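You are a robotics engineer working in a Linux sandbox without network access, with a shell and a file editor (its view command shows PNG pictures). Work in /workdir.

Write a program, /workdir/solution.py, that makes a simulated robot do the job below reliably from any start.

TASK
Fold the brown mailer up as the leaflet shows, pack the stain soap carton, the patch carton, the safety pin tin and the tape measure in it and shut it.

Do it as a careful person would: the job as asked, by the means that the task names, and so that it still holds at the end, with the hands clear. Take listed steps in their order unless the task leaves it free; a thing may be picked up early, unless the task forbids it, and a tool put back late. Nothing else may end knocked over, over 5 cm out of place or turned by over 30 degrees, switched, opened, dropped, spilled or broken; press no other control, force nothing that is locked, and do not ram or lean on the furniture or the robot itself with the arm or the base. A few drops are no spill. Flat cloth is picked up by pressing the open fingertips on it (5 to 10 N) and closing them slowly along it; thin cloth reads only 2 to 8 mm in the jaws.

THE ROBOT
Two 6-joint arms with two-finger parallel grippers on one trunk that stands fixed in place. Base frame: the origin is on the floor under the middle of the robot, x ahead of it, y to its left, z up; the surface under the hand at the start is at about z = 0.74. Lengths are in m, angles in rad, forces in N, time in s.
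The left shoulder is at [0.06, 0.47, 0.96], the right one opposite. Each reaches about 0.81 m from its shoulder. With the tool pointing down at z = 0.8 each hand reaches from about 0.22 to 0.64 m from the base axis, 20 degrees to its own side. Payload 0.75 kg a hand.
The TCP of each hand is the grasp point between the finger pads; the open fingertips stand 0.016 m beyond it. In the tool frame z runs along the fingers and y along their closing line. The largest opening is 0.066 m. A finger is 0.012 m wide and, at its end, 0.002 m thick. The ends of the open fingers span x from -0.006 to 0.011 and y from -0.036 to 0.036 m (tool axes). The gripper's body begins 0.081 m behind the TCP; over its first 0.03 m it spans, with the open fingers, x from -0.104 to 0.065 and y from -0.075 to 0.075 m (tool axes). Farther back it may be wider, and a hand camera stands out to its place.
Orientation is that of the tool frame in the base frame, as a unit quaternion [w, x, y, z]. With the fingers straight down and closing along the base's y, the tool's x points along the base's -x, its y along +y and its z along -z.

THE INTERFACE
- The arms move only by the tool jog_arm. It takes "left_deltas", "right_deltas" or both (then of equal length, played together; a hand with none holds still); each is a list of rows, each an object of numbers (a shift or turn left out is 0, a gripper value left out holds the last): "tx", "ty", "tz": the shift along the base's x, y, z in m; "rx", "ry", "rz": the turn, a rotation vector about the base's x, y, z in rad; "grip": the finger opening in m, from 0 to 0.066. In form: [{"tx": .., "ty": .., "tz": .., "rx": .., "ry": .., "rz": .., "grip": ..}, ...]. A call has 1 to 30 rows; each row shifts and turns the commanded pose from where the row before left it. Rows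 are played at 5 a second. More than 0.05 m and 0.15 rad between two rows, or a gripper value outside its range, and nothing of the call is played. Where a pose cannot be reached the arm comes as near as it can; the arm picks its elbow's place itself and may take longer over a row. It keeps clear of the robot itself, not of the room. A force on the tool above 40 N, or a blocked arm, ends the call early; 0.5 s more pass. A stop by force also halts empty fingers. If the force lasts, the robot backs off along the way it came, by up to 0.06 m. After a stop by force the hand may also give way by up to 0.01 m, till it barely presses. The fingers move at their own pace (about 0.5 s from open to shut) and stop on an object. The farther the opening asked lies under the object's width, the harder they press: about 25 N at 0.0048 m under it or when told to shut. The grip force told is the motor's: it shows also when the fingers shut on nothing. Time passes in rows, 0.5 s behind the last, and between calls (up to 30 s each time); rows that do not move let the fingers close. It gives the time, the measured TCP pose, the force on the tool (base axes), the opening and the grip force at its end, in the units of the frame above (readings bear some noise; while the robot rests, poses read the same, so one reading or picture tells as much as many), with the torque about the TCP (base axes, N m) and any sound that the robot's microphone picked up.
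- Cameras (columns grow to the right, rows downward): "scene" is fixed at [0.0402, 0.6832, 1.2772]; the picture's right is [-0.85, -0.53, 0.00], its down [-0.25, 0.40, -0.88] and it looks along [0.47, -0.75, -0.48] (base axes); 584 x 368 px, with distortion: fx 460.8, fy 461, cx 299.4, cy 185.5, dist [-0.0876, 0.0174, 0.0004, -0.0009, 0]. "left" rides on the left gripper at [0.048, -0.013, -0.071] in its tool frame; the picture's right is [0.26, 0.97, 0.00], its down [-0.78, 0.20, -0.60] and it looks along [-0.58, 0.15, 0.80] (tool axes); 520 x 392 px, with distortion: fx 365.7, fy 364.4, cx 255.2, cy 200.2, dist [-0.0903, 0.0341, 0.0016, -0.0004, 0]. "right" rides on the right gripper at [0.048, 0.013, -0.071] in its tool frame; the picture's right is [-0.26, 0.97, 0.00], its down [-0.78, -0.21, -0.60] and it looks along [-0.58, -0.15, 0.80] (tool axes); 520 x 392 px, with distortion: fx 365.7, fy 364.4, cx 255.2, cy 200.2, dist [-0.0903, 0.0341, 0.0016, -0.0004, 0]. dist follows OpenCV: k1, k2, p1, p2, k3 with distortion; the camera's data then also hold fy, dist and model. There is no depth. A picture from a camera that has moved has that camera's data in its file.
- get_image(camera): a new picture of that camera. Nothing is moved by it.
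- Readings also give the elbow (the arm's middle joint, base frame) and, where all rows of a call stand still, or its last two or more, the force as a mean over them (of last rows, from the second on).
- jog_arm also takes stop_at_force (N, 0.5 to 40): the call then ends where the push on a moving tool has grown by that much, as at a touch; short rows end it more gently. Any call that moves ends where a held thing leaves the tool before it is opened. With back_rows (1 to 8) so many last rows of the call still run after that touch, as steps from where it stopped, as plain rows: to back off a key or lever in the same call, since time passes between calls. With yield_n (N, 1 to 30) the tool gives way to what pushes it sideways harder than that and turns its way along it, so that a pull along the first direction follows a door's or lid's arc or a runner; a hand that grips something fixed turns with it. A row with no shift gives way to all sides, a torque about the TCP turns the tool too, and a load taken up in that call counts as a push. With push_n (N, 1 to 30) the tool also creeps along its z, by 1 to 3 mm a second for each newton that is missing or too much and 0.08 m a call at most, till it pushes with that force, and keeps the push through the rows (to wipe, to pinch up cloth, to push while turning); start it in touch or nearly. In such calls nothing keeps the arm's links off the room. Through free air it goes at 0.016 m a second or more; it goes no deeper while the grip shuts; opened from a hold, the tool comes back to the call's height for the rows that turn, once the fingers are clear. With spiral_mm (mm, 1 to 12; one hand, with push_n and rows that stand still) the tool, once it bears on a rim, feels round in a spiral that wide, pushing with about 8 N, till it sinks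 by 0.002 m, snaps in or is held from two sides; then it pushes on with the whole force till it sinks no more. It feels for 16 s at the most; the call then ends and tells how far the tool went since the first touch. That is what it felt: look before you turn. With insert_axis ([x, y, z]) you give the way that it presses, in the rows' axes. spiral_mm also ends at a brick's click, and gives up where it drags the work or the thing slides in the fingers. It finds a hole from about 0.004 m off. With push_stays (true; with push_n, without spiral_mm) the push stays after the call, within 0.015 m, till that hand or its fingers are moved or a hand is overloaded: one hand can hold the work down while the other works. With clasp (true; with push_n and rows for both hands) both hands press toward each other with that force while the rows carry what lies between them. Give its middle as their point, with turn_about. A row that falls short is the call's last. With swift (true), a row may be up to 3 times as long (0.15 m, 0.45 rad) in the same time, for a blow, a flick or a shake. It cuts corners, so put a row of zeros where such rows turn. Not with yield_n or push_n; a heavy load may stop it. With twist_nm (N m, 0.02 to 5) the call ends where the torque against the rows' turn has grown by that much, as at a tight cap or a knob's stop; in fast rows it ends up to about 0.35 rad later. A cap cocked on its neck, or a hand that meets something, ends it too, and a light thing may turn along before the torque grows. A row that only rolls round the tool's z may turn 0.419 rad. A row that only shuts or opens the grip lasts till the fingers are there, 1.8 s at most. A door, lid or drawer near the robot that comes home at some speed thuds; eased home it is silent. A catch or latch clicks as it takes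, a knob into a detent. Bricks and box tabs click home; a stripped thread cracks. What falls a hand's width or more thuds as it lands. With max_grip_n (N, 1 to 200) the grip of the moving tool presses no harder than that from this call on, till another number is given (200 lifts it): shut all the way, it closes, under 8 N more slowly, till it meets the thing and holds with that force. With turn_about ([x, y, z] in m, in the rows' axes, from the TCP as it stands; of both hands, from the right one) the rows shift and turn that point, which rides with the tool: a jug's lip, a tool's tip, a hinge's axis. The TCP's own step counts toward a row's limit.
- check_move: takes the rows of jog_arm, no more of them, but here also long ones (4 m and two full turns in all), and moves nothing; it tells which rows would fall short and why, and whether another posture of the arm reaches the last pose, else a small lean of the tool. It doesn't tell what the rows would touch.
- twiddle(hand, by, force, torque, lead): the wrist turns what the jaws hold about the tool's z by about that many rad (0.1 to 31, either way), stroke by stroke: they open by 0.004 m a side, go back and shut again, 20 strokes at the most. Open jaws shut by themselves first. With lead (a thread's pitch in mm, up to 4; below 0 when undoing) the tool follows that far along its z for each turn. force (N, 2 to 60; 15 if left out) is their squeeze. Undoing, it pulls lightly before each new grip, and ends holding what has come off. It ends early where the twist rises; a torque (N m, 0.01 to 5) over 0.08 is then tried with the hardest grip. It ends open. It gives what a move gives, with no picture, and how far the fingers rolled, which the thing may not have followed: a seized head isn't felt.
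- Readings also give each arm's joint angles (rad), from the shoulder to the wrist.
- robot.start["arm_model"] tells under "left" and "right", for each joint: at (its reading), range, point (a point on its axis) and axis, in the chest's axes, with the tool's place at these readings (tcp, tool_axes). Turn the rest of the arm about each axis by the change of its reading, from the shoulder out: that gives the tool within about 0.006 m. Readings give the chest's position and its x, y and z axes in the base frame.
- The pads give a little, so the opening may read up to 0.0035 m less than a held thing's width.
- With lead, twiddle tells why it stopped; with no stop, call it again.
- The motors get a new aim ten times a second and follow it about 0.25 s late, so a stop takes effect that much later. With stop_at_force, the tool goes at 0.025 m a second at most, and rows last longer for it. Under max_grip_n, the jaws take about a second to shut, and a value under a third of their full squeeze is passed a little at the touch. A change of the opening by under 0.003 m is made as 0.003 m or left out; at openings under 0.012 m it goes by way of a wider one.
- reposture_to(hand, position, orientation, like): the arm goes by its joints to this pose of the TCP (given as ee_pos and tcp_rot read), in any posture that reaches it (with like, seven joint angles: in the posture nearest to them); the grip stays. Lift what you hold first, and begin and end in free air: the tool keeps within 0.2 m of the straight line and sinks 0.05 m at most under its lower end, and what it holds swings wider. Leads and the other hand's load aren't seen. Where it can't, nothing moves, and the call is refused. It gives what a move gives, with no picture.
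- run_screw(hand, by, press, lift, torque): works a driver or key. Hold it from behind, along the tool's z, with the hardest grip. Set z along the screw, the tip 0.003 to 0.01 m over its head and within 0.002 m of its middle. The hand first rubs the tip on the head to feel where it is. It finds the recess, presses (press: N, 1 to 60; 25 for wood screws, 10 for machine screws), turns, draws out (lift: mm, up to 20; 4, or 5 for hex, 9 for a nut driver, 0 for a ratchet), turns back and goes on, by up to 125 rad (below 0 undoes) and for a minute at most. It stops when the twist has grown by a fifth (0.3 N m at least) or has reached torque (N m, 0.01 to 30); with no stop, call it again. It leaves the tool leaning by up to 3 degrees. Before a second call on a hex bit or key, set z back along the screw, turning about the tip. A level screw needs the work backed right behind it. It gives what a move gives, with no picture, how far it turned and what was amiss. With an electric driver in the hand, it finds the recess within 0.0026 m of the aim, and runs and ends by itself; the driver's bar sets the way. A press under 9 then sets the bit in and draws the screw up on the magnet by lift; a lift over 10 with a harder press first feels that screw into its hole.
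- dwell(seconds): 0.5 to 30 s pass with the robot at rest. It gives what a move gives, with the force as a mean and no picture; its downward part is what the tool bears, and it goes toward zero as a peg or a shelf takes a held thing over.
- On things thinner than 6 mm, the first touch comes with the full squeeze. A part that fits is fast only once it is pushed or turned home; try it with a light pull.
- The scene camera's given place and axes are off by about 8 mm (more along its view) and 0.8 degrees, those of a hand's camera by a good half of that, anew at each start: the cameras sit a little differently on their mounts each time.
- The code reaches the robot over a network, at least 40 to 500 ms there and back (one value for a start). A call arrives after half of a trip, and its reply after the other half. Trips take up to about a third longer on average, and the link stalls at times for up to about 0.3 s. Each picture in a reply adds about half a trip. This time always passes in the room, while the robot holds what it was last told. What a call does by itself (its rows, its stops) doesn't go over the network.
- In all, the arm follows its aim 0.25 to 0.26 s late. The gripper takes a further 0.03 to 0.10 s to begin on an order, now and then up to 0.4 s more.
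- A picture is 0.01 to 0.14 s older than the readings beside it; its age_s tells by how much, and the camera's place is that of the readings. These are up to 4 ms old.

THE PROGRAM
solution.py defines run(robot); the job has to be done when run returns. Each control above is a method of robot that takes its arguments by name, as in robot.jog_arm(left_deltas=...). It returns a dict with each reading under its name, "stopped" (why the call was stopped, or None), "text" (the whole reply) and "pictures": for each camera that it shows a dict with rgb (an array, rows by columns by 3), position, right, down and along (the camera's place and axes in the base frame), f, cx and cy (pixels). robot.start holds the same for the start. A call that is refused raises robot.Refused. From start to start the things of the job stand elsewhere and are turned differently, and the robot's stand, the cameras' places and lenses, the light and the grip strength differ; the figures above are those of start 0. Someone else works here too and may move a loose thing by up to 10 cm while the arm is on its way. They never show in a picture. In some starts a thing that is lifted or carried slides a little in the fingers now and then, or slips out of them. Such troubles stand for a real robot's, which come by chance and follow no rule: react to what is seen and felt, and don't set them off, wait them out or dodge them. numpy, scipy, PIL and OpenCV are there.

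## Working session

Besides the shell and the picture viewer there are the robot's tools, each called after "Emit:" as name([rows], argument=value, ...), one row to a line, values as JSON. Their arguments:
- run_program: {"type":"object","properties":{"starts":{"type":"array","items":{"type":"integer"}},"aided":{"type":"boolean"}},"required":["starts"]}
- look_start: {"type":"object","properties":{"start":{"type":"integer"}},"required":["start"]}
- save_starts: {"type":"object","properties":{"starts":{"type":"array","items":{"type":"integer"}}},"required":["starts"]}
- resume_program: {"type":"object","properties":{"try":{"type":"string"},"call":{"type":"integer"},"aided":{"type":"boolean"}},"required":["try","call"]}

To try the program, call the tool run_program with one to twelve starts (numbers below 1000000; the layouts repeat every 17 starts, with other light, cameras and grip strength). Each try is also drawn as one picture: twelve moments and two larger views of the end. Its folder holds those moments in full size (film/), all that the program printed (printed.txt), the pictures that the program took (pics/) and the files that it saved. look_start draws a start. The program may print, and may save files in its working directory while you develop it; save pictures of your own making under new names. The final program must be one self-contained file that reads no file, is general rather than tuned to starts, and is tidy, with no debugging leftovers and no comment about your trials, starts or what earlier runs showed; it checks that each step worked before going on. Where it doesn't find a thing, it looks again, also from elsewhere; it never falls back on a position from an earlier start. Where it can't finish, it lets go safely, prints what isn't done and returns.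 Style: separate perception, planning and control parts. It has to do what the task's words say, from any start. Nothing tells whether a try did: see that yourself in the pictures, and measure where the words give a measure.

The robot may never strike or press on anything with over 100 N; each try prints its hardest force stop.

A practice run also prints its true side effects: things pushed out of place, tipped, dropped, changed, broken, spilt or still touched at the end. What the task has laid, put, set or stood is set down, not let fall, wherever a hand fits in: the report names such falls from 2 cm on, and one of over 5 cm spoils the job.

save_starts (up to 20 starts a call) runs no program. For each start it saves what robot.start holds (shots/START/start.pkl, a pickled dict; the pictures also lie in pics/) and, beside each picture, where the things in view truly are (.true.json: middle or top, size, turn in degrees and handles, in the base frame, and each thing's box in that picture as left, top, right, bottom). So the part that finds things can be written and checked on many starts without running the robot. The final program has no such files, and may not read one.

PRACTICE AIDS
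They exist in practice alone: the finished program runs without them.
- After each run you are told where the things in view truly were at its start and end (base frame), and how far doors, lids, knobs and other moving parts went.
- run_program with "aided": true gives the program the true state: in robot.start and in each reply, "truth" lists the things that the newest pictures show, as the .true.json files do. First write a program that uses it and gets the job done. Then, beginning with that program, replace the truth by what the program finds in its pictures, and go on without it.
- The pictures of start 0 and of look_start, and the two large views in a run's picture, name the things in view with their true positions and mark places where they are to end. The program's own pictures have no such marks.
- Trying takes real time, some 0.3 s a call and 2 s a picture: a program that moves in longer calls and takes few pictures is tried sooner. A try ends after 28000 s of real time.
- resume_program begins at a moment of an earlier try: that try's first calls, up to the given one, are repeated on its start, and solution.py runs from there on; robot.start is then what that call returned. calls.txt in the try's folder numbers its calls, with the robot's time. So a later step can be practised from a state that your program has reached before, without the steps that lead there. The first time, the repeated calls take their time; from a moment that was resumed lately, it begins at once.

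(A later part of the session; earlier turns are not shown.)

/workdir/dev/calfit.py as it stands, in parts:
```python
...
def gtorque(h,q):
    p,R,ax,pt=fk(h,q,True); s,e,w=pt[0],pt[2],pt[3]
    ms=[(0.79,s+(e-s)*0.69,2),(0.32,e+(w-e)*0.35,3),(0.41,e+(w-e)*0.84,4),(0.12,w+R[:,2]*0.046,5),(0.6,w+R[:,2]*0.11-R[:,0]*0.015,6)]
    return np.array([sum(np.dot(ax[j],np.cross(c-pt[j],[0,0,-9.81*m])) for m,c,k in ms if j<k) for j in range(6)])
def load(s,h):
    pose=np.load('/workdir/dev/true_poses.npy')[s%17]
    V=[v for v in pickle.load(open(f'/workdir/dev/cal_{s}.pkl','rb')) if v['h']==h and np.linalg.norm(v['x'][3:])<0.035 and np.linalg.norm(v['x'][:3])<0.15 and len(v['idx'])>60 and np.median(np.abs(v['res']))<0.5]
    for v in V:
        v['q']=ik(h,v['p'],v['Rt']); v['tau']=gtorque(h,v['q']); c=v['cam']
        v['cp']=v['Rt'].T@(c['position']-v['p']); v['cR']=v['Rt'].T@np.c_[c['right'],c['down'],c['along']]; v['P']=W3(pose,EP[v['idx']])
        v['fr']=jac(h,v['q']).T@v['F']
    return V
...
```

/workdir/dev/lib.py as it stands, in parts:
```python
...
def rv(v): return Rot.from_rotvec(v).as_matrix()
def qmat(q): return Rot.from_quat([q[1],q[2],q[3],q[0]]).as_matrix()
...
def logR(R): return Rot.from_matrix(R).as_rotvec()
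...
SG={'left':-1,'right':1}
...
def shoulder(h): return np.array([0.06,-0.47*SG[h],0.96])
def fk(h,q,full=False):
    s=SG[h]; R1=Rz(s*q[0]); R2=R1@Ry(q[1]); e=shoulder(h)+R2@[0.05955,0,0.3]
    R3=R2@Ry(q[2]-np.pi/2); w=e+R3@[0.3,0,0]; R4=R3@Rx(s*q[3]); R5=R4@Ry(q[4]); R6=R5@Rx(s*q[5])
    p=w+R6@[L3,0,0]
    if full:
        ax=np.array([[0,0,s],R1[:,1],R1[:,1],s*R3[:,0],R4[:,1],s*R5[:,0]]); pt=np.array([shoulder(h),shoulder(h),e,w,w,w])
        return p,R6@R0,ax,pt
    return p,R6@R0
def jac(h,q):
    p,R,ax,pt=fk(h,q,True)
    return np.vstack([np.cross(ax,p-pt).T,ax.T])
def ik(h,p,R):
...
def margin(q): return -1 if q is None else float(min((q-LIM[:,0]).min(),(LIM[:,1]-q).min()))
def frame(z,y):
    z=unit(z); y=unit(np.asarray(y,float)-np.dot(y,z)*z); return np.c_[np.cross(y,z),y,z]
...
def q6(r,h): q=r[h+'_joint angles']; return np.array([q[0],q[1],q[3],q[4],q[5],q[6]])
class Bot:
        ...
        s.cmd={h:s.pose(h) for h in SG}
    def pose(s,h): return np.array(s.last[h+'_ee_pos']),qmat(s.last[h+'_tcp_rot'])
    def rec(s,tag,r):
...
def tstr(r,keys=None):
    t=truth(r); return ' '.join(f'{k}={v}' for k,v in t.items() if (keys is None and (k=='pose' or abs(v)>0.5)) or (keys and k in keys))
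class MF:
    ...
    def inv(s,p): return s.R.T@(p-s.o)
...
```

```bash
cd /workdir; head -22 $(ls -d runs/* | tail -1)/printed.txt
```

```text
A [-2.5  0.5  4.3] [-0.3 -0.3  0.1] [-0.002  0.017 -0.006 -0.003 -0.002 -0.   ] [-0.01 -0.24 -0.57 -0.01 -0.24  0.02]
z B [-4.1  1.5 -7.7] [0.5 0.8 0. ] [-0.    -0.001 -0.024 -0.003  0.011  0.001] [-0.06  0.35  0.15 -0.03 -0.11  0.03]
z A [-2.  -0.1  5.5] [-0.5 -0.3  0. ] [-0.002  0.017 -0.003 -0.003 -0.004  0.001] [-0.21 -0.39 -0.38 -0.07 -0.04  0.04]
z A [-2.6  0.5  5.8] [-0.6 -0.3  0. ] [-0.002  0.02  -0.005 -0.003 -0.004  0.001] [ 0.44 -0.49 -0.41  0.24 -0.    0.03]
z A [-2.3  0.3  5.2] [-0.6 -0.5  0. ] [-0.002  0.019 -0.006 -0.005 -0.002  0.001] [ 0.34 -0.59 -0.53  0.17 -0.02  0.01]
z A [-2.3  0.3  6.2] [-0.6 -0.3  0. ] [-0.     0.02  -0.003 -0.005 -0.006  0.001] [ 0.19 -0.36 -0.14  0.08  0.12  0.02]
z B [-3.7  1.6 -5.7] [0.3 0.8 0. ] [-0.    -0.001 -0.019 -0.003  0.004  0.001] [-0.14  0.49  0.01 -0.14 -0.32 -0.03]
z A [-1.9  0.   6.6] [-0.6 -0.3  0. ] [-0.     0.019 -0.001 -0.005 -0.008  0.001] [-0.32 -0.52 -0.4  -0.21  0.05 -0.04]
y B [-2.   0.  -0.3] [-0.1  0.5  0.1] [-0.001  0.002 -0.004 -0.007 -0.003  0.001] [-0.2   0.04 -1.05 -0.03 -0.68  0.07]
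y A [-2.1  4.1  0.4] [-0.3  0.1  0. ] [ 0.008  0.013 -0.017 -0.007  0.004  0.014] [ 0.17  0.49  1.52  0.06  0.75 -0.03]
y A [-4.   3.6  0.3] [-0.3  0.1 -0.1] [ 0.005  0.019 -0.022 -0.007  0.004  0.008] [ 0.12  0.31  1.25  0.02  0.64 -0.01]
y A [-4.8  3.8 -0.2] [-0.5  0.1  0. ] [ 0.003  0.019 -0.025 -0.007  0.008  0.008] [-0.33  0.11  1.19 -0.24  0.71 -0.06]
y A [-2.7  4.7  1. ] [-0.3  0.1 -0.1] [ 0.008  0.017 -0.019 -0.007  0.003  0.014] [-0.29  0.13  1.31 -0.2   0.76 -0.05]
y B [-0.5  0.9  0.5] [-0.2  0.3  0.1] [ 0.005  0.002  0.001 -0.007 -0.006  0.006] [ 0.22  0.01 -0.92  0.11 -0.58  0.03]
y A [-3.8  4.8  1.4] [-0.3  0.1  0. ] [ 0.008  0.02  -0.022 -0.007  0.003  0.012] [-0.12  0.17  0.77 -0.08  0.4  -0.02]
rot B [-2.6  4.2  0.9] [-0.4 -0.2 -0.3] [ 0.005  0.02  -0.024 -0.001  0.012  0.009] [-0.04  0.3   1.32  0.16  0.7  -0.03]
rot A [-1.9  0.  -2.2] [ 0.1  0.2 -0.1] [-0.004 -0.001 -0.008 -0.     0.003 -0.   ] [ 0.38  0.02 -1.23  0.22 -0.84  0.05]
rot A [-2.  -0.7 -1.6] [0.2 0.2 0. ] [-0.005 -0.002 -0.005 -0.    -0.001 -0.004] [ 0.12 -0.31 -1.29  0.02 -0.65  0.03]
rot A [-1.2  0.  -1.3] [0.3 0.2 0.1] [-0.004 -0.002 -0.001  0.003 -0.002 -0.005] [ 0.15  0.17 -0.98  0.07 -0.69  0.04]
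rot A [-1.9  0.7 -1.1] [0.5 0.2 0. ] [-0.004 -0.001 -0.005  0.005 -0.004 -0.005] [ 0.3  -0.27 -1.62  0.17 -0.89  0.01]
rot B [-2.8  3.9  1.3] [-0.2 -0.  -0.4] [ 0.003  0.019 -0.022 -0.     0.008  0.009] [-0.43  0.14  0.91 -0.11  0.51 -0.04]
rot A [-2.1  0.6 -1.5] [ 0.2  0.5 -0.1] [-0.    -0.002 -0.003 -0.003 -0.006  0.001] [-0.19  0.11 -1.02 -0.1  -0.68  0.01]
```

```bash
cd /workdir; cat > dev/ident.py <<'EOF'
import sys; sys.path.insert(0,'/workdir/dev')
from calfit import *
log=pickle.load(open(f'runs/{sys.argv[1]}/log.pkl','rb'))
img=np.full((900,1800,3),255,'u1')
for row,h in enumerate(SG):
    L=[(t,r) for t,r in log[1:] if t in('mv',)]
    Q=np.array([q6(r,h) for t,r in L]); C=np.array([ik(h,*r['cmd'][h]) for t,r in L]); E=C-Q
    Gt=np.array([gtorque(h,q) for q in Q]); dq=np.vstack([np.zeros(6),np.diff(Q,axis=0)])
    for j in range(6):
        m=np.abs(dq[:,j])>0.006; mm=m[1:]&m[:-1]; sg=np.sign(dq[:,j]); B=np.c_[sg,Gt[:,j],sg*np.abs(Gt[:,j]),sg*np.minimum(np.abs(dq[:,j]),0.1)]
        for cols in([0,1],[0,1,2,3]):
            A=np.diff(B[:,cols],axis=0)[mm]; y=np.diff(E[:,j])[mm]
            d=least_squares(lambda c:np.r_[A@c-y,c*1e-3],np.zeros(len(cols)),loss='soft_l1',f_scale=0.003).x
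            print(h[0] if len(cols)==2 else '  |',j,d,'res %.4f'%(1.48*np.median(np.abs(A@d-y))),end='' if len(cols)==2 else '\n')
        if row==0:
            for k in range(len(Q)): cv2.circle(img,(int(k*13+10),int(j*150+75-(E[k,j]-B[k]@d)*700)),2,(0,0,255) if k%3==0 else (0,0,0),-1)
            cv2.line(img,(0,j*150+75),(1800,j*150+75),(200,200,200))
cv2.imwrite('/tmp/m.png',img)
EOF
python3 dev/ident.py 005_start0
```

```text
l 0 [0.0048 0.    ] res 0.0044  | 0 [ 0.0048  0.      0.     -0.0003] res 0.0044
l 1 [0.0073 0.0006] res 0.0073  | 1 [ 0.0002 -0.002   0.0014  0.0303] res 0.0070
l 2 [ 0.0034 -0.0253] res 0.0087  | 2 [-0.0081 -0.0251  0.004  -0.0036] res 0.0092
l 3 [ 0.0032 -0.0085] res 0.0080  | 3 [-0.0009 -0.0006 -0.0007  0.065 ] res 0.0084
l 4 [ 0.0024 -0.0124] res 0.0071  | 4 [ 0.0027 -0.0162  0.0022 -0.0171] res 0.0069
l 5 [ 0.004  -0.0676] res 0.0086  | 5 [ 0.0037 -0.0671 -0.0126  0.0096] res 0.0084
r 0 [0.005 0.   ] res 0.0025  | 0 [0.0049 0.     0.     0.0032] res 0.0026
r 1 [0.0092 0.0017] res 0.0072  | 1 [ 0.0027 -0.      0.001   0.0428] res 0.0077
r 2 [0.007  0.0073] res 0.0092  | 2 [ 0.0091  0.0031  0.0002 -0.0545] res 0.0088
r 3 [ 0.0036 -0.0098] res 0.0072  | 3 [ 0.0041 -0.0095 -0.0022  0.005 ] res 0.0074
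r 4 [ 0.002  -0.0453] res 0.0075  | 4 [-0.0013 -0.0428  0.0048  0.021 ] res 0.0068
r 5 [0.0055 0.0111] res 0.0070  | 5 [ 0.0036  0.0303 -0.021   0.0356] res 0.0065
```

View /tmp/m.png

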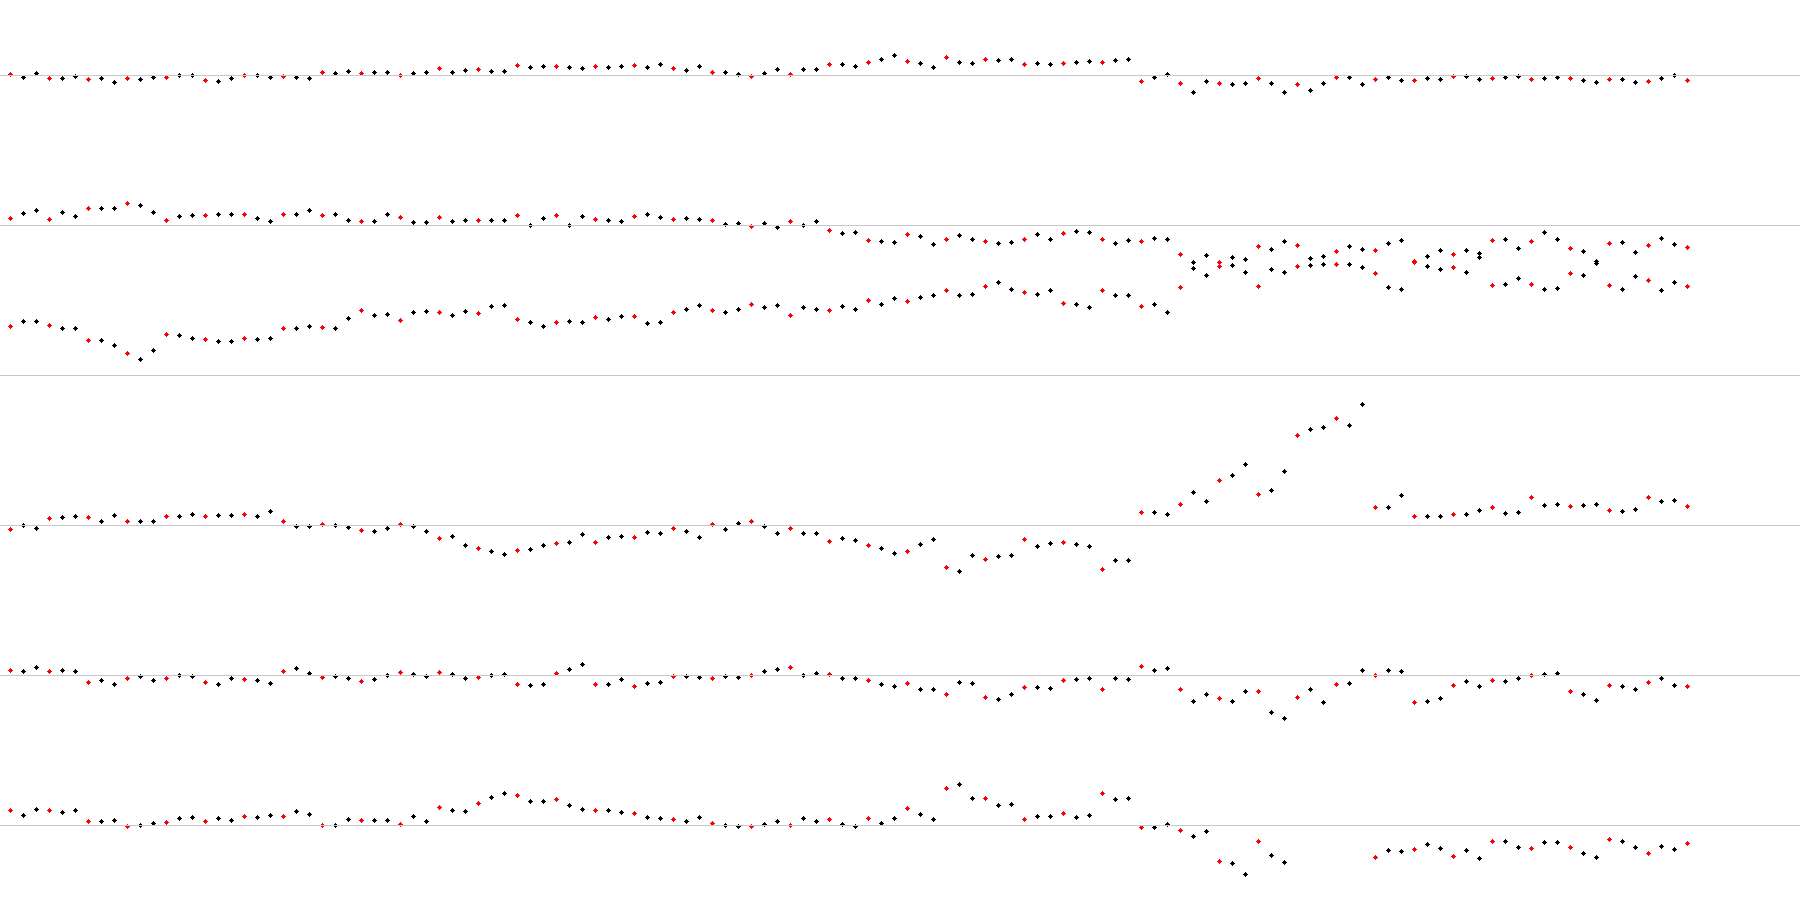

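```bash
cd /workdir; python3 - <<'EOF'
import sys; sys.path.insert(0,'/workdir/dev')
from lib import *
img=np.full((900,1800,3),255,'u1')
log=pickle.load(open('runs/005_start0/log.pkl','rb'))
for row,h in enumerate(SG):
  for k,(t,r) in enumerate(log[1:]):
    p,R=np.array(r[h+'_ee_pos']),qmat(r[h+'_tcp_rot']); c=r['cmd'][h]; e=(p-c[0])*1e3; w=logR(R@c[1].T)/D
    for j,col in enumerate([(0,0,255),(0,160,0),(255,0,0)]):
        cv2.circle(img,(k*12+10,int(row*450+110-e[j]*4)),2,col,-1); cv2.circle(img,(k*12+10,int(row*450+335-w[j]*20)),2,col,-1)
    if t=='dwell': cv2.line(img,(k*12+10,0),(k*12+10,900),(220,220,220))
for y in(110,335,560,785): cv2.line(img,(0,y),(1800,y),(200,200,200))
cv2.imwrite('/tmp/m.png',img)
import re
print(set(re.sub(r'[-\d.]+','#',l) for t,r in log for l in r['text'].split('\n')))
EOF
```

```text
{'left_joint angles: [#, #, #, #, #, #, #]', 'left_opening: #', "right joints allow a turn about the tool's z of: [#, #]", 'right_mean force: [#, #, #]', 'time: #', 'right_ee_pos: [#, #, #]', 'chest position: [#, #, #]', 'left_moment: [#, #, #]', 'right_elbow: [#, #, #]', 'left_tcp_rot: [#, #, #, #]', "left joints allow a turn about the tool's z of: [#, #]", 'left_mean force: [#, #, #]', 'right_opening: #', 'left_ee_pos: [#, #, #]', 'left_grasp_force: #', 'chest axes: [[#, #, #], [#, #, #], [#, #, #]]', 'right_wrist_force: [#, #, #]', 'right_tcp_rot: [#, #, #, #]', 'right_joint angles: [#, #, #, #, #, #, #]', 'left_wrist_force: [#, #, #]', 'right_moment: [#, #, #]', 'right_grasp_force: #', 'left_elbow: [#, #, #]'}
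```

View /tmp/m.png

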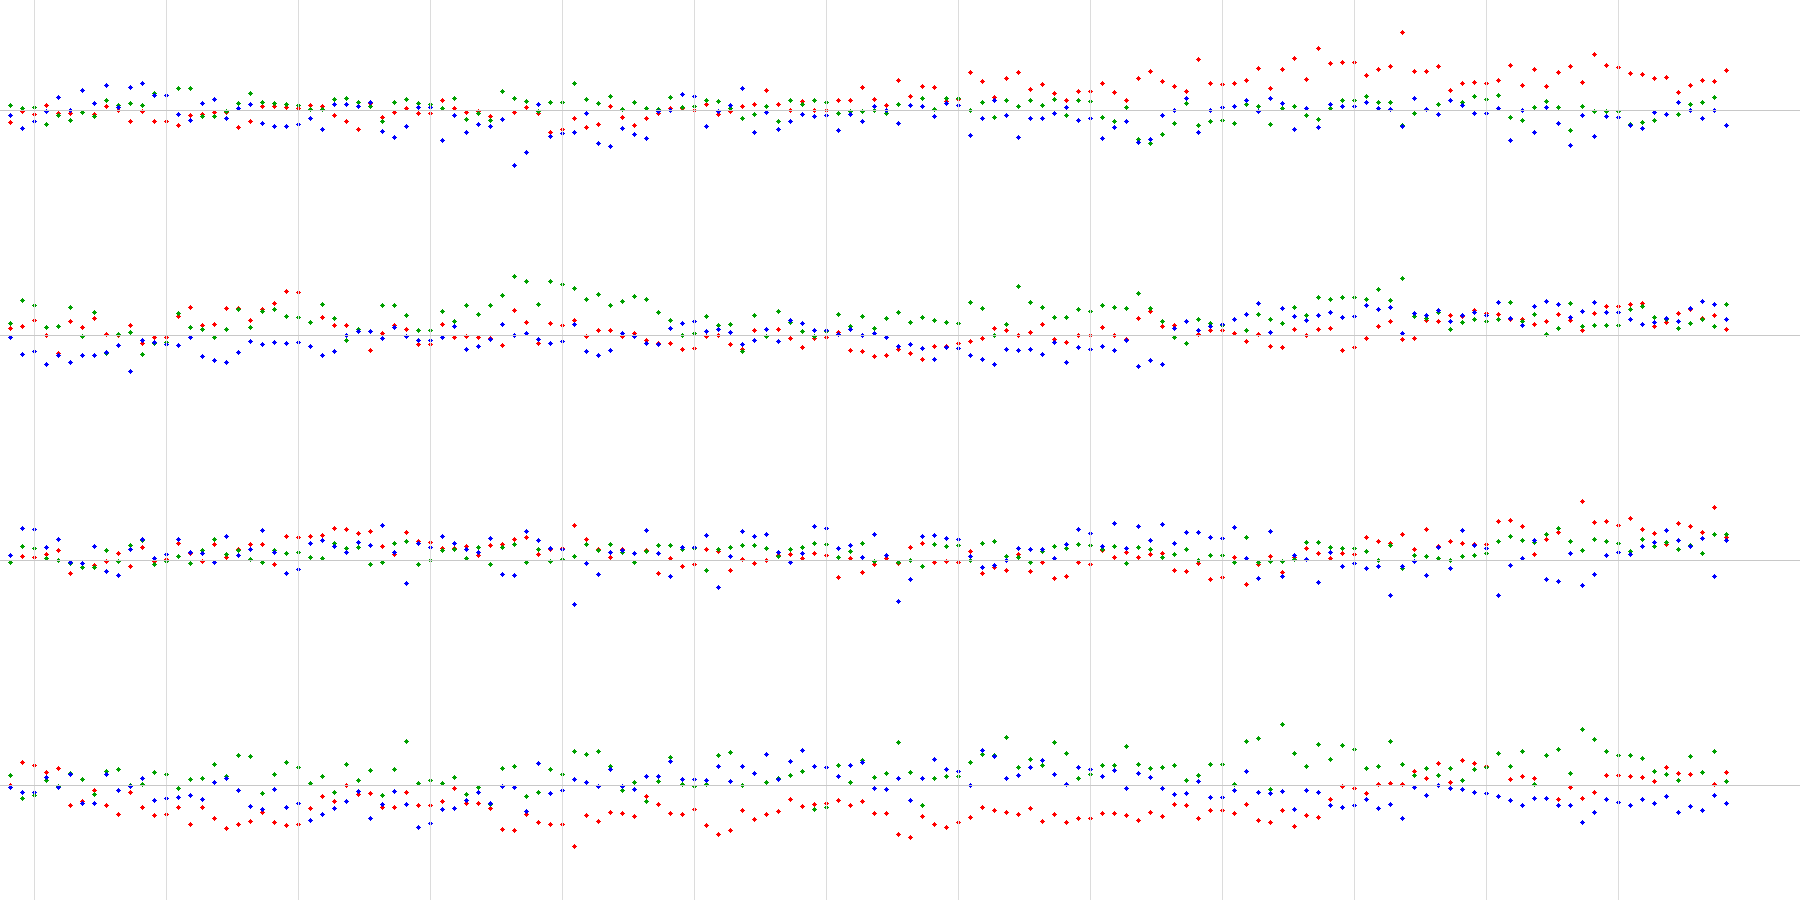

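```bash
cd /workdir; cat > dev/ident2.py <<'EOF'
import sys; sys.path.insert(0,'/workdir/dev')
from calfit3 import *
log=pickle.load(open('runs/005_start0/log.pkl','rb')); XX=pickle.load(open('dev/X_0.pkl','rb'))
for h in SG:
    L=[r for t,r in log[1:] if t=='mv']; Q=np.array([q6(r,h) for r in L]); Gt=np.array([gtorque(h,q) for q in Q]); S=np.clip(np.vstack([np.zeros(6),np.diff(Q,axis=0)])/0.004,-1,1)
    def fun(x,useoff,usedrift):
        out=[]
        for k,r in enumerate(L):
            p,R=r['cmd'][h]; p=p+x[:3]+usedrift*x[30:33]*k/100; R=rv(x[33:36]*usedrift*k/100)@R@rv(x[3:6])
            out.append(ik(h,p,R)-Q[k]-x[6:12]*useoff-x[12:18]*S[k]-x[18:24]*Gt[k]-x[24:30]*S[k]*np.abs(Gt[k]))
        return np.r_[np.ravel(out),x*0.01]
    for uo,ud in((0,0),(1,0),(1,1)):
        o=least_squares(fun,np.zeros(36),args=(uo,ud),loss='soft_l1',f_scale=0.005,max_nfev=15); x=o.x
        print(h,uo,ud,'res',1.48*np.median(np.abs(o.fun[:-36].reshape(-1,6)),0),'\n  t',x[:3]*1e3,'r',x[3:6]/D,'off',x[6:12]/D,'\n  fric',x[12:18],'grav',x[18:24],'fg',x[24:30],x[30:])
    print('cal',XX[h]['off']/D)
EOF
python3 dev/ident2.py
```

```text
Traceback (most recent call last):
  File "/workdir/dev/ident2.py", line 13, in <module>
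    o=least_squares(fun,np.zeros(36),args=(uo,ud),loss='soft_l1',f_scale=0.005,max_nfev=15); x=o.x
  File "/workdir/dev/ident2.py", line 10, in fun
    out.append(ik(h,p,R)-Q[k]-x[6:12]*useoff-x[12:18]*S[k]-x[18:24]*Gt[k]-x[24:30]*S[k]*np.abs(Gt[k]))
               ~~~~~~~~~^~~~~
TypeError: unsupported operand type(s) for -: 'NoneType' and 'float'
```

```bash
cd /workdir; python3 - <<'EOF'
s=open('dev/ident2.py').read()
s=s.replace("out.append(ik(h,p,R)-Q[k]-x[6:12]*useoff-x[12:18]*S[k]-x[18:24]*Gt[k]-x[24:30]*S[k]*np.abs(Gt[k]))",
"a,B=fk(h,Q[k]+x[6:12]*useoff+x[12:18]*S[k]+x[18:24]*Gt[k]+x[24:30]*S[k]*np.abs(Gt[k])); out.append(np.r_[(p-a)/0.3,logR(R@B.T)])")
s=s.replace("1.48*np.median(np.abs(o.fun[:-36].reshape(-1,6)),0)","1.48*np.median(np.abs(o.fun[:-36].reshape(-1,6)),0)*np.array([300]*3+[57.3]*3)").replace("x*0.01]","x*0.1]")
open('dev/ident2.py','w').write(s)
EOF
python3 dev/ident2.py 2>&1 | tail -22
```

```text
left 0 0 res [1.0809 0.6515 1.1855 0.143  0.2152 0.1634] 
  t [1.1747 0.1598 7.3927] r [ 0.9553 -0.7615  0.0736] off [-0.  0.  0.  0.  0.  0.] 
  fric [0.005  0.0021 0.0032 0.0018 0.0022 0.0049] grav [ 0.     -0.0027 -0.0035 -0.0145 -0.0065 -0.0014] fg [-0.      0.0013  0.0008  0.0022  0.0005 -0.0093] [0. 0. 0. 0. 0. 0.]
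left 1 0 res [0.8866 0.7302 1.1591 0.1367 0.2011 0.163 ] 
  t [0.6379 0.3776 7.5305] r [ 0.9403 -0.7549  0.0408] off [-0.0047 -0.1962 -0.0256 -0.0086  0.0407  0.0409] 
  fric [0.005  0.0019 0.0029 0.0018 0.0022 0.0048] grav [ 0.     -0.0023 -0.003  -0.014  -0.0065 -0.0005] fg [-0.      0.0013  0.0009  0.0023  0.0005 -0.0078] [0. 0. 0. 0. 0. 0.]
left 1 1 res [0.7868 0.6899 1.1511 0.1421 0.1991 0.1613] 
  t [ 0.1984 -0.0911  7.5489] r [ 0.9413 -0.7617  0.0455] off [ 0.0383 -0.1052 -0.0425  0.0228  0.0353  0.0456] 
  fric [0.0051 0.0019 0.0027 0.0018 0.002  0.0048] grav [-0.     -0.0024 -0.0031 -0.0143 -0.0079 -0.0017] fg [-0.      0.0013  0.001   0.0024  0.0007 -0.0079] [ 0.0009  0.0001 -0.0001 -0.0012 -0.0004 -0.0013]
cal [ 0.5883  0.5064 -0.3759 -2.8077 -0.7992  2.1715]
right 0 0 res [0.8576 0.8269 1.1644 0.1458 0.223  0.1353] 
  t [ 1.1952  1.8027 10.1396] r [-1.0507 -0.9696  0.0118] off [-0. -0.  0.  0. -0. -0.] 
  fric [0.0052 0.0003 0.005  0.0026 0.0018 0.0069] grav [-0.     -0.0027 -0.0031 -0.0128 -0.0076 -0.004 ] fg [-0.      0.0018  0.0007  0.0006  0.0022 -0.026 ] [0. 0. 0. 0. 0. 0.]
right 1 0 res [0.8019 0.819  1.1485 0.1473 0.2222 0.1518] 
  t [ 1.4086  1.6265 10.1372] r [-1.0306 -0.9683  0.0107] off [-0.0318  0.0718 -0.0288 -0.0042  0.047  -0.0106] 
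  fric [0.0052 0.0003 0.0049 0.0025 0.0018 0.0069] grav [-0.     -0.0028 -0.0033 -0.0129 -0.0075 -0.0035] fg [ 0.      0.0018  0.0007  0.0008  0.0022 -0.0251] [0. 0. 0. 0. 0. 0.]
right 1 1 res [0.8625 0.6888 1.0954 0.1405 0.2252 0.1508] 
  t [ 1.1489  1.0639 10.0779] r [-1.0193 -0.9983  0.0045] off [ 0.0205 -0.0069  0.061  -0.0534  0.0584 -0.0045] 
  fric [0.0053 0.0003 0.0049 0.0025 0.0018 0.0069] grav [ 0.     -0.0027 -0.0035 -0.014  -0.0076 -0.0016] fg [ 0.      0.0018  0.0007  0.0007  0.0022 -0.0252] [-0.0003  0.0012  0.0001 -0.0001  0.0005  0.0013]
cal [ 0.1002 -1.4703  0.4408 -0.3239  2.6491  0.3049]
```

```bash
cd /workdir
cat > dev/ctl.py <<'EOF'
import sys; sys.path.insert(0,'/workdir/dev')
from lib import *
GIVE=np.array([0.0027,0.0027,0.0033,0.0135,0.0072,0.0135])
FRIC=np.array([0.0051,0.0012,0.004,0.0022,0.002,0.005]); FRICG=np.array([0,0.0015,0.0008,0.0015,0.0015,0])
def gtorque(h,q):
    p,R,ax,pt=fk(h,q,True); s,e,w=pt[0],pt[2],pt[3]
    ms=[(0.79,s+(e-s)*0.69,2),(0.32,e+(w-e)*0.35,3),(0.41,e+(w-e)*0.84,4),(0.12,w+R[:,2]*0.046,5),(0.6,w+R[:,2]*0.11-R[:,0]*0.015,6)]
    return np.array([sum(np.dot(ax[j],np.cross(c-pt[j],[0,0,-9.81*m])) for m,c,k in ms if j<k) for j in range(6)])
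class Way:
    def __init__(s,p,R,grip=None,F=None,joint=False,step=None): s.p=np.asarray(p,float); s.R=R; s.grip=grip; s.F=np.zeros(3) if F is None else np.asarray(F,float); s.joint=joint; s.step=step
class Arm:
    def __init__(s,h,r):
        s.h=h; s.off=np.zeros(6); s.bt=np.zeros(3); s.flex=np.zeros(6); s.B=np.eye(3); s.slip=np.zeros(6); s.read(r); s.anchor()
    def read(s,r):
        s.q=ik(s.h,np.array(r[s.h+'_ee_pos']),qmat(r[s.h+'_tcp_rot'])); q=q6(r,s.h)
        s.q=q if s.q is None or np.abs(s.q-q).max()>0.02 else (s.q+q)/2
        s.F=np.array(r.get(s.h+'_mean force',r[s.h+'_wrist_force'])); s.opening=r[s.h+'_opening']
    def anchor(s):
        s.slip[:]=0; s.aim=fk(s.h,s.servo(s.q,s.slip)); s.goal=s.q.copy(); s.push=np.zeros(3); s.n=0
    def true(s,q=None):
        q=s.q if q is None else q
        p,R=fk(s.h,q+s.off+s.flex*gtorque(s.h,q)); S=shoulder(s.h); return S+s.B@(p-S)+s.bt,s.B@R
    def motor(s,p,R):
        S=shoulder(s.h); q=ik(s.h,S+s.B.T@(p-s.bt-S),s.B.T@R)
        if margin(q)<0: raise ValueError(f'{s.h} cannot reach {p} {q}')
        q=q-s.off; return q-s.flex*gtorque(s.h,q)
    def servo(s,q,slip,F=np.zeros(3)):
        g=gtorque(s.h,q)-jac(s.h,q)[:3].T@F
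        return q-GIVE*g+slip*(FRIC+FRICG*np.abs(g))
    def plan(s,ways,step,turn):
        out=[]; q=s.goal; F0=s.push
        for w in ways:
            p0,Ra=s.true(q); q0=q; q1=s.motor(w.p,w.R); v=logR(w.R@Ra.T); st=w.step or step
            if w.joint: n=max(np.abs(q1-q0).max()/turn,np.linalg.norm(v)/turn,1.15*np.linalg.norm(w.p-p0)/st)
            else: n=max(np.linalg.norm(w.p-p0)/st,np.linalg.norm(v)/turn)
            n=max(1,int(np.ceil(max(n,np.linalg.norm(w.F-F0)/5)-1e-6)))
            for k in range(1,n+1):
                t=k/n; qk=q0+(q1-q0)*t if w.joint else s.motor(p0+(w.p-p0)*t,rv(v*t)@Ra)
                s.slip=np.clip(s.slip+(qk-q)/0.002,-1,1); q=qk
                out.append((*fk(s.h,s.servo(q,s.slip,F0+(w.F-F0)*t)),w.grip))
            F0=w.F
        s.goal=q; s.push=F0; rows=[]
        for p,R,g in out:
            d=p-s.aim[0]; v=logR(R@s.aim[1].T); n=int(np.ceil(max(np.linalg.norm(d)/0.049,np.linalg.norm(v)/0.148,1e-9)))
            row=dict(zip(('tx','ty','tz','rx','ry','rz'),map(float,np.r_[d,v]/n)))
            if g is not None: row['grip']=float(g)
            rows+=[row]*n; s.aim=(p,R)
        return rows
    def learn(s):
        s.n+=1; k=max(1/s.n,0.3); p,R=fk(s.h,s.servo(s.q,s.slip))
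        s.aim=(s.aim[0]+k*(p-s.aim[0]),s.aim[1]@rv(k*logR(s.aim[1].T@R)))
class Ctl:
    def __init__(s,robot,X=None):
        s.r=robot; s.last=robot.start; s.log=[('start',robot.start)]; s.arm={h:Arm(h,robot.start) for h in SG}
        for h,x in (X or {}).items():
            a=s.arm[h]; a.off=x['off']; a.bt=x['bt']; a.flex=x.get('flex',np.zeros(6)); a.B=rv(x.get('br',np.zeros(3)))
    def rec(s,tag,r):
        r=dict(r); r['aim']={h:a.aim for h,a in s.arm.items()}; s.log.append((tag,r))
        if 'left_ee_pos' in r:
            s.last=r
            for a in s.arm.values(): a.read(r)
        elif 'truth' in r: s.last['truth']=r['truth']
        return r
    def save(s): pickle.dump(s.log,open('log.pkl','wb'))
    def pic(s,*cs,tag='pic'):
        for c in cs: r=s.rec(tag,s.r.get_image(camera=c))
        return r['pictures'][c]
    def go(s,step=0.04,turn=0.13,free=False,rest=0,opt={},tag='go',**ways):
        rows={h:s.arm[h].plan(w,step,turn) for h,w in ways.items()}
        m=max(len(r) for r in rows.values())+rest
        for h in rows: rows[h]+=[{'tx':0.0}]*(m-len(rows[h]))
        for i in range(0,m,30):
            r=s.rec(tag,s.r.jog_arm(**{h+'_deltas':v[i:i+30] for h,v in rows.items()},**opt))
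            if r['stopped']:
                print('STOP',tag,r['stopped'])
                for a in s.arm.values(): a.anchor()
                return r
        for h in ways:
            if free is True or free==h: s.arm[h].learn()
        return r
    def tip(s,h,t): p,R=s.arm[h].true(); return p+R@np.asarray(t)
def way(P,R,tip,**k): return Way(np.asarray(P)-R@np.asarray(tip,float),R,**k)
TIP=np.array([0.0032,0,0.016]); TIPN=np.array([0.0032,-0.033,0.016]); TIPP=np.array([0.0032,0.033,0.016])
def arc(c,r,a): return c[0]+r*np.cos(a),c[1]+r*np.sin(a)
EOF
cat > solution.py <<'EOF'
import sys; sys.path.insert(0,'/workdir/dev')
from ctl import *
def run(robot):
    b=Ctl(robot,pickle.load(open('/workdir/dev/X_0.pkl','rb'))); M=MF(0.3462,-0.1509,-0.2422)
    def rep(h,tip,tag=''):
        a=b.arm[h]; p,R=a.true(a.goal)
        print(tag,h[0],'goal',np.round(M.inv(p+R@tip)*1e3,1),'is',np.round(M.inv(b.tip(h,tip))*1e3,1),'F',np.round(M.R.T@a.F,1),tstr(b.last))
    t=35*D; RL=frame(M.d(0,-np.sin(t),-np.cos(t)),M.d(0,1,0))
    t=45*D; RR=frame(M.d(0,np.sin(t),-np.cos(t)),M.d(0,1,1))
    b.go(free=True,right=[way(M.p(0,-0.255,0.15),RR,TIPN,joint=True)],left=[way(M.p(0,0.05,0.15),RL,TIP,grip=0,joint=True)])
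    for z in(0.06,0.02,0.01):
        b.go(free=True,step=0.015,right=[way(M.p(0,-0.255,z),RR,TIPN)],left=[way(M.p(0,0.05,z),RL,TIP)]); rep('left',TIP); rep('right',TIPN)
    b.pic('scene','right')
    b.go(step=0.004,left=[way(M.p(0,0.05,0.003),RL,TIP),way(M.p(0,0.05,0.003),RL,TIP,F=(0,0,-12))],right=[way(M.p(0,-0.255,0),RR,TIPN),way(M.p(0,-0.255,0),RR,TIPN,F=(0,0,-3))],rest=2); rep('left',TIP); rep('right',TIPN)
    for v in np.arange(-0.246,-0.221,0.003):
        b.go(step=0.004,right=[way(M.p(0,v,0),RR,TIPN,F=(0,0,-2))],rest=2); rep('right',TIPN)
    b.pic('right')
    for z in (0,0.003,0.006,0.01,0.02):
        b.go(step=0.004,right=[way(M.p(0,v,z),RR,TIPN)],rest=2); rep('right',TIPN)
    b.pic('right')
    b.save()
EOF
```

```text
(no output)
```

Emit:
run_program(starts=[0], aided=true)

```text
start 0: the program ran to its end; ended at 36 s after 23 calls; force stops 9, the hardest at 54 N; side effects: kit mailer is still touched; picture: runs/007_start0/film.png
truly, at the start (base frame, m): brown mailer middle [0.346, -0.151, 0.741], turned -104.0 degrees; stain soap carton middle [0.353, 0.232, 0.757], turned 0.0 degrees; brown mailer inside top [0.35, -0.152, 0.743], turned -104.0 degrees; patch carton middle [0.475, 0.148, 0.756], turned 0.0 degrees; safety pin tin middle [0.353, 0.148, 0.757], turned -90.0 degrees; tape measure middle [0.477, 0.232, 0.756], turned 0.0 degrees; brown mailer front wall middle [0.251, -0.127, 0.741], turned to 0.0 degrees (shut 90.0, open 0.0); brown mailer left outer wall middle [0.379, -0.02, 0.741], turned to 0.0 degrees (shut 90.0, open 0.0); brown mailer back wall middle [0.441, -0.174, 0.741], turned to -0.0 degrees (shut 90.0, open 0.0); brown mailer left front ear middle [0.283, -0.002, 0.741], turned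 to -0.0 degrees (shut 90.0, open 0.0); brown mailer left wall top middle [0.387, 0.014, 0.741], turned to 0.0 degrees (shut 90.0, open 0.0); brown mailer left back ear middle [0.471, -0.048, 0.741], turned to 0.0 degrees (shut 90.0, open 0.0); brown mailer left inner wall middle [0.395, 0.047, 0.741], turned to 0.0 degrees (shut 90.0, open 0.0); brown mailer right outer wall middle [0.314, -0.282, 0.741], turned to 0.0 degrees (shut 90.0, open 0.0); brown mailer right back ear middle [0.409, -0.3, 0.741], turned to 0.0 degrees (shut 90.0, open 0.0); brown mailer right wall top middle [0.305, -0.316, 0.741], turned to 0.0 degrees (shut 90.0, open 0.0)
truly, at the end (base frame, m): brown mailer middle [0.35, -0.144, 0.741], turned -104.0 degrees; stain soap carton middle [0.353, 0.232, 0.757], turned 0.0 degrees; patch carton middle [0.475, 0.148, 0.756], turned 0.0 degrees; safety pin tin middle [0.353, 0.148, 0.757], turned -90.0 degrees; tape measure middle [0.477, 0.232, 0.756], turned 0.0 degrees; brown mailer right inner wall middle [0.299, -0.341, 0.742], turned to -0.0 degrees (shut 90.0, open 0.0); brown mailer right wall top middle [0.308, -0.308, 0.742], turned to -0.0 degrees (shut 90.0, open 0.0); brown mailer left outer wall middle [0.384, -0.013, 0.742], turned to 0.0 degrees (shut 90.0, open 0.0); brown mailer right outer wall middle [0.316, -0.274, 0.742], turned to 0.0 degrees (shut 90.0, open 0.0); brown mailer back wall middle [0.445, -0.168, 0.741], turned to -0.0 degrees (shut 90.0, open 0.0); brown mailer front wall middle [0.255, -0.119, 0.742], turned to 0.0 degrees (shut 90.0, open 0.0); brown mailer left wall top middle [0.393, 0.021, 0.742], turned to 0.0 degrees (shut 90.0, open 0.0); brown mailer left back ear middle [0.476, -0.042, 0.742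], turned to 0.0 degrees (shut 90.0, open 0.0); brown mailer left front ear middle [0.289, 0.006, 0.742], turned to 0.0 degrees (shut 90.0, open 0.0); brown mailer right back ear middle [0.411, -0.293, 0.742], turned to 0.0 degrees (shut 90.0, open 0.0); brown mailer right front ear middle [0.224, -0.245, 0.742], turned to 0.0 degrees (shut 90.0, open 0.0)
truly, parts that move: brown mailer front wall turns from 90 (shut) to 0 (open) degrees: 0 at the start, 0 to 0 on the way, 0 at the end; brown mailer left outer wall turns from 90 (shut) to 0 (open) degrees: 0 at the start, 0 to 0 on the way, 0 at the end; brown mailer back wall turns from 90 (shut) to 0 (open) degrees: -0 at the start, -0 to -0 on the way, -0 at the end; brown mailer left front ear turns from 90 (shut) to 0 (open) degrees: -0 at the start, -0 to -0 on the way, 0 at the end; brown mailer left wall top turns from 90 (shut) to 0 (open) degrees: 0 at the start, 0 to 0 on the way, 0 at the end; brown mailer left back ear turns from 90 (shut) to 0 (open) degrees: 0 at the start, 0 to 0 on the way, 0 at the end; brown mailer left inner wall turns from 90 (shut) to 0 (open) degrees: 0 at the start, 0 to 0 on the way, -0 at the end; brown mailer right outer wall turns from 90 (shut) to 0 (open) degrees: 0 at the start, 0 to 0 on the way, 0 at the end
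  -0.8 -255.8    0.6] F [-0.7 -4.   6.4] pose=(0.346, -0.151, 0.742, -14.0, 0)
STOP go stopped in row 5 (right hand): the force on the tool passed its limit at 54 N (the readings are from after the stop); the commanded pose is now the measured one
 r goal [  -1.  -255.8    0.6] is [  -1.  -255.8    0.6] F [-1.9 -4.1  8.4] pose=(0.346, -0.151, 0.741, -14.0, 0)
STOP go stopped in row 5 (right hand): the force on the tool passed its limit at 49 N (the readings are from after the stop); the commanded pose is now the measured one
 r goal [  -0.8 -255.5    0.7] is [  -0.8 -255.5    0.7] F [-2.  -4.1  5.7] pose=(0.346, -0.151, 0.742, -14.0, 0)
STOP go stopped in row 5 (right hand): the force on the tool passed its limit at 50 N (the readings are from after the stop); the commanded pose is now the measured one
 r goal [  -0.6 -255.6    0.6] is [  -0.6 -255.6    0.6] F [-0.7 -3.5  6.7] pose=(0.347, -0.151, 0.742, -14.0, 0)
STOP go stopped in row 5 (right hand): the force on the tool passed its limit at 48 N (the readings are from after the stop); the commanded pose is now the measured one
 r goal [  -0.6 -255.     0.7] is [  -0.6 -255.     0.7] F [-0.9 -3.7  6.3] pose=(0.347, -0.151, 0.742, -14.0, 0)
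STOP go stopped in row 5 (right hand): the force on the tool passed its limit at 50 N (the readings are from after the stop); the commanded pose is now the measured one
 r goal [  -0.7 -254.7    0.8] is [  -0.7 -254.7    0.8] F [-1.7 -2.8  4.2] pose=(0.347, -0.151, 0.742, -14.0, 0)
STOP go stopped in row 6 (right hand): the force on the tool passed its limit at 47 N (the readings are from after the stop); the commanded pose is now the measured one
 r goal [   1.  -252.4    0.8] is [   1.  -252.4    0.8] F [-1.3 -5.4  5.5] pose=(0.347, -0.151, 0.742, -14.0, 0)
STOP go stopped in row 6 (right hand): the force on the tool passed its limit at 51 N (the readings are from after the stop); the commanded pose is now the measured one
 r goal [   1.2 -251.7    0.9] is [   1.2 -251.7    0.9] F [ 0.2 -0.3  1.3] pose=(0.347, -0.151, 0.741, -14.0, 0)
 r goal [  -0. -222.    3.] is [  -0.9 -223.4    2.5] F [-1.4 -3.3  4.3] pose=(0.35, -0.144, 0.741, -14.0, 0)
 r goal [  -0. -222.    6.] is [  -1.4 -221.9    5.2] F [-0.2 -0.3 -3. ] pose=(0.35, -0.144, 0.742, -14.0, 0)
 r goal [  -0. -222.   10.] is [  -0.4 -221.6    9.1] F [ 1.5 -0.1 -3.8] pose=(0.35, -0.144, 0.742, -14.0, 0)
 r goal [  -0. -222.   20.] is [   0.1 -221.2   19.3] F [ 2.2 -0.4 -3.7] pose=(0.35, -0.144, 0.741, -14.0, 0)
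```

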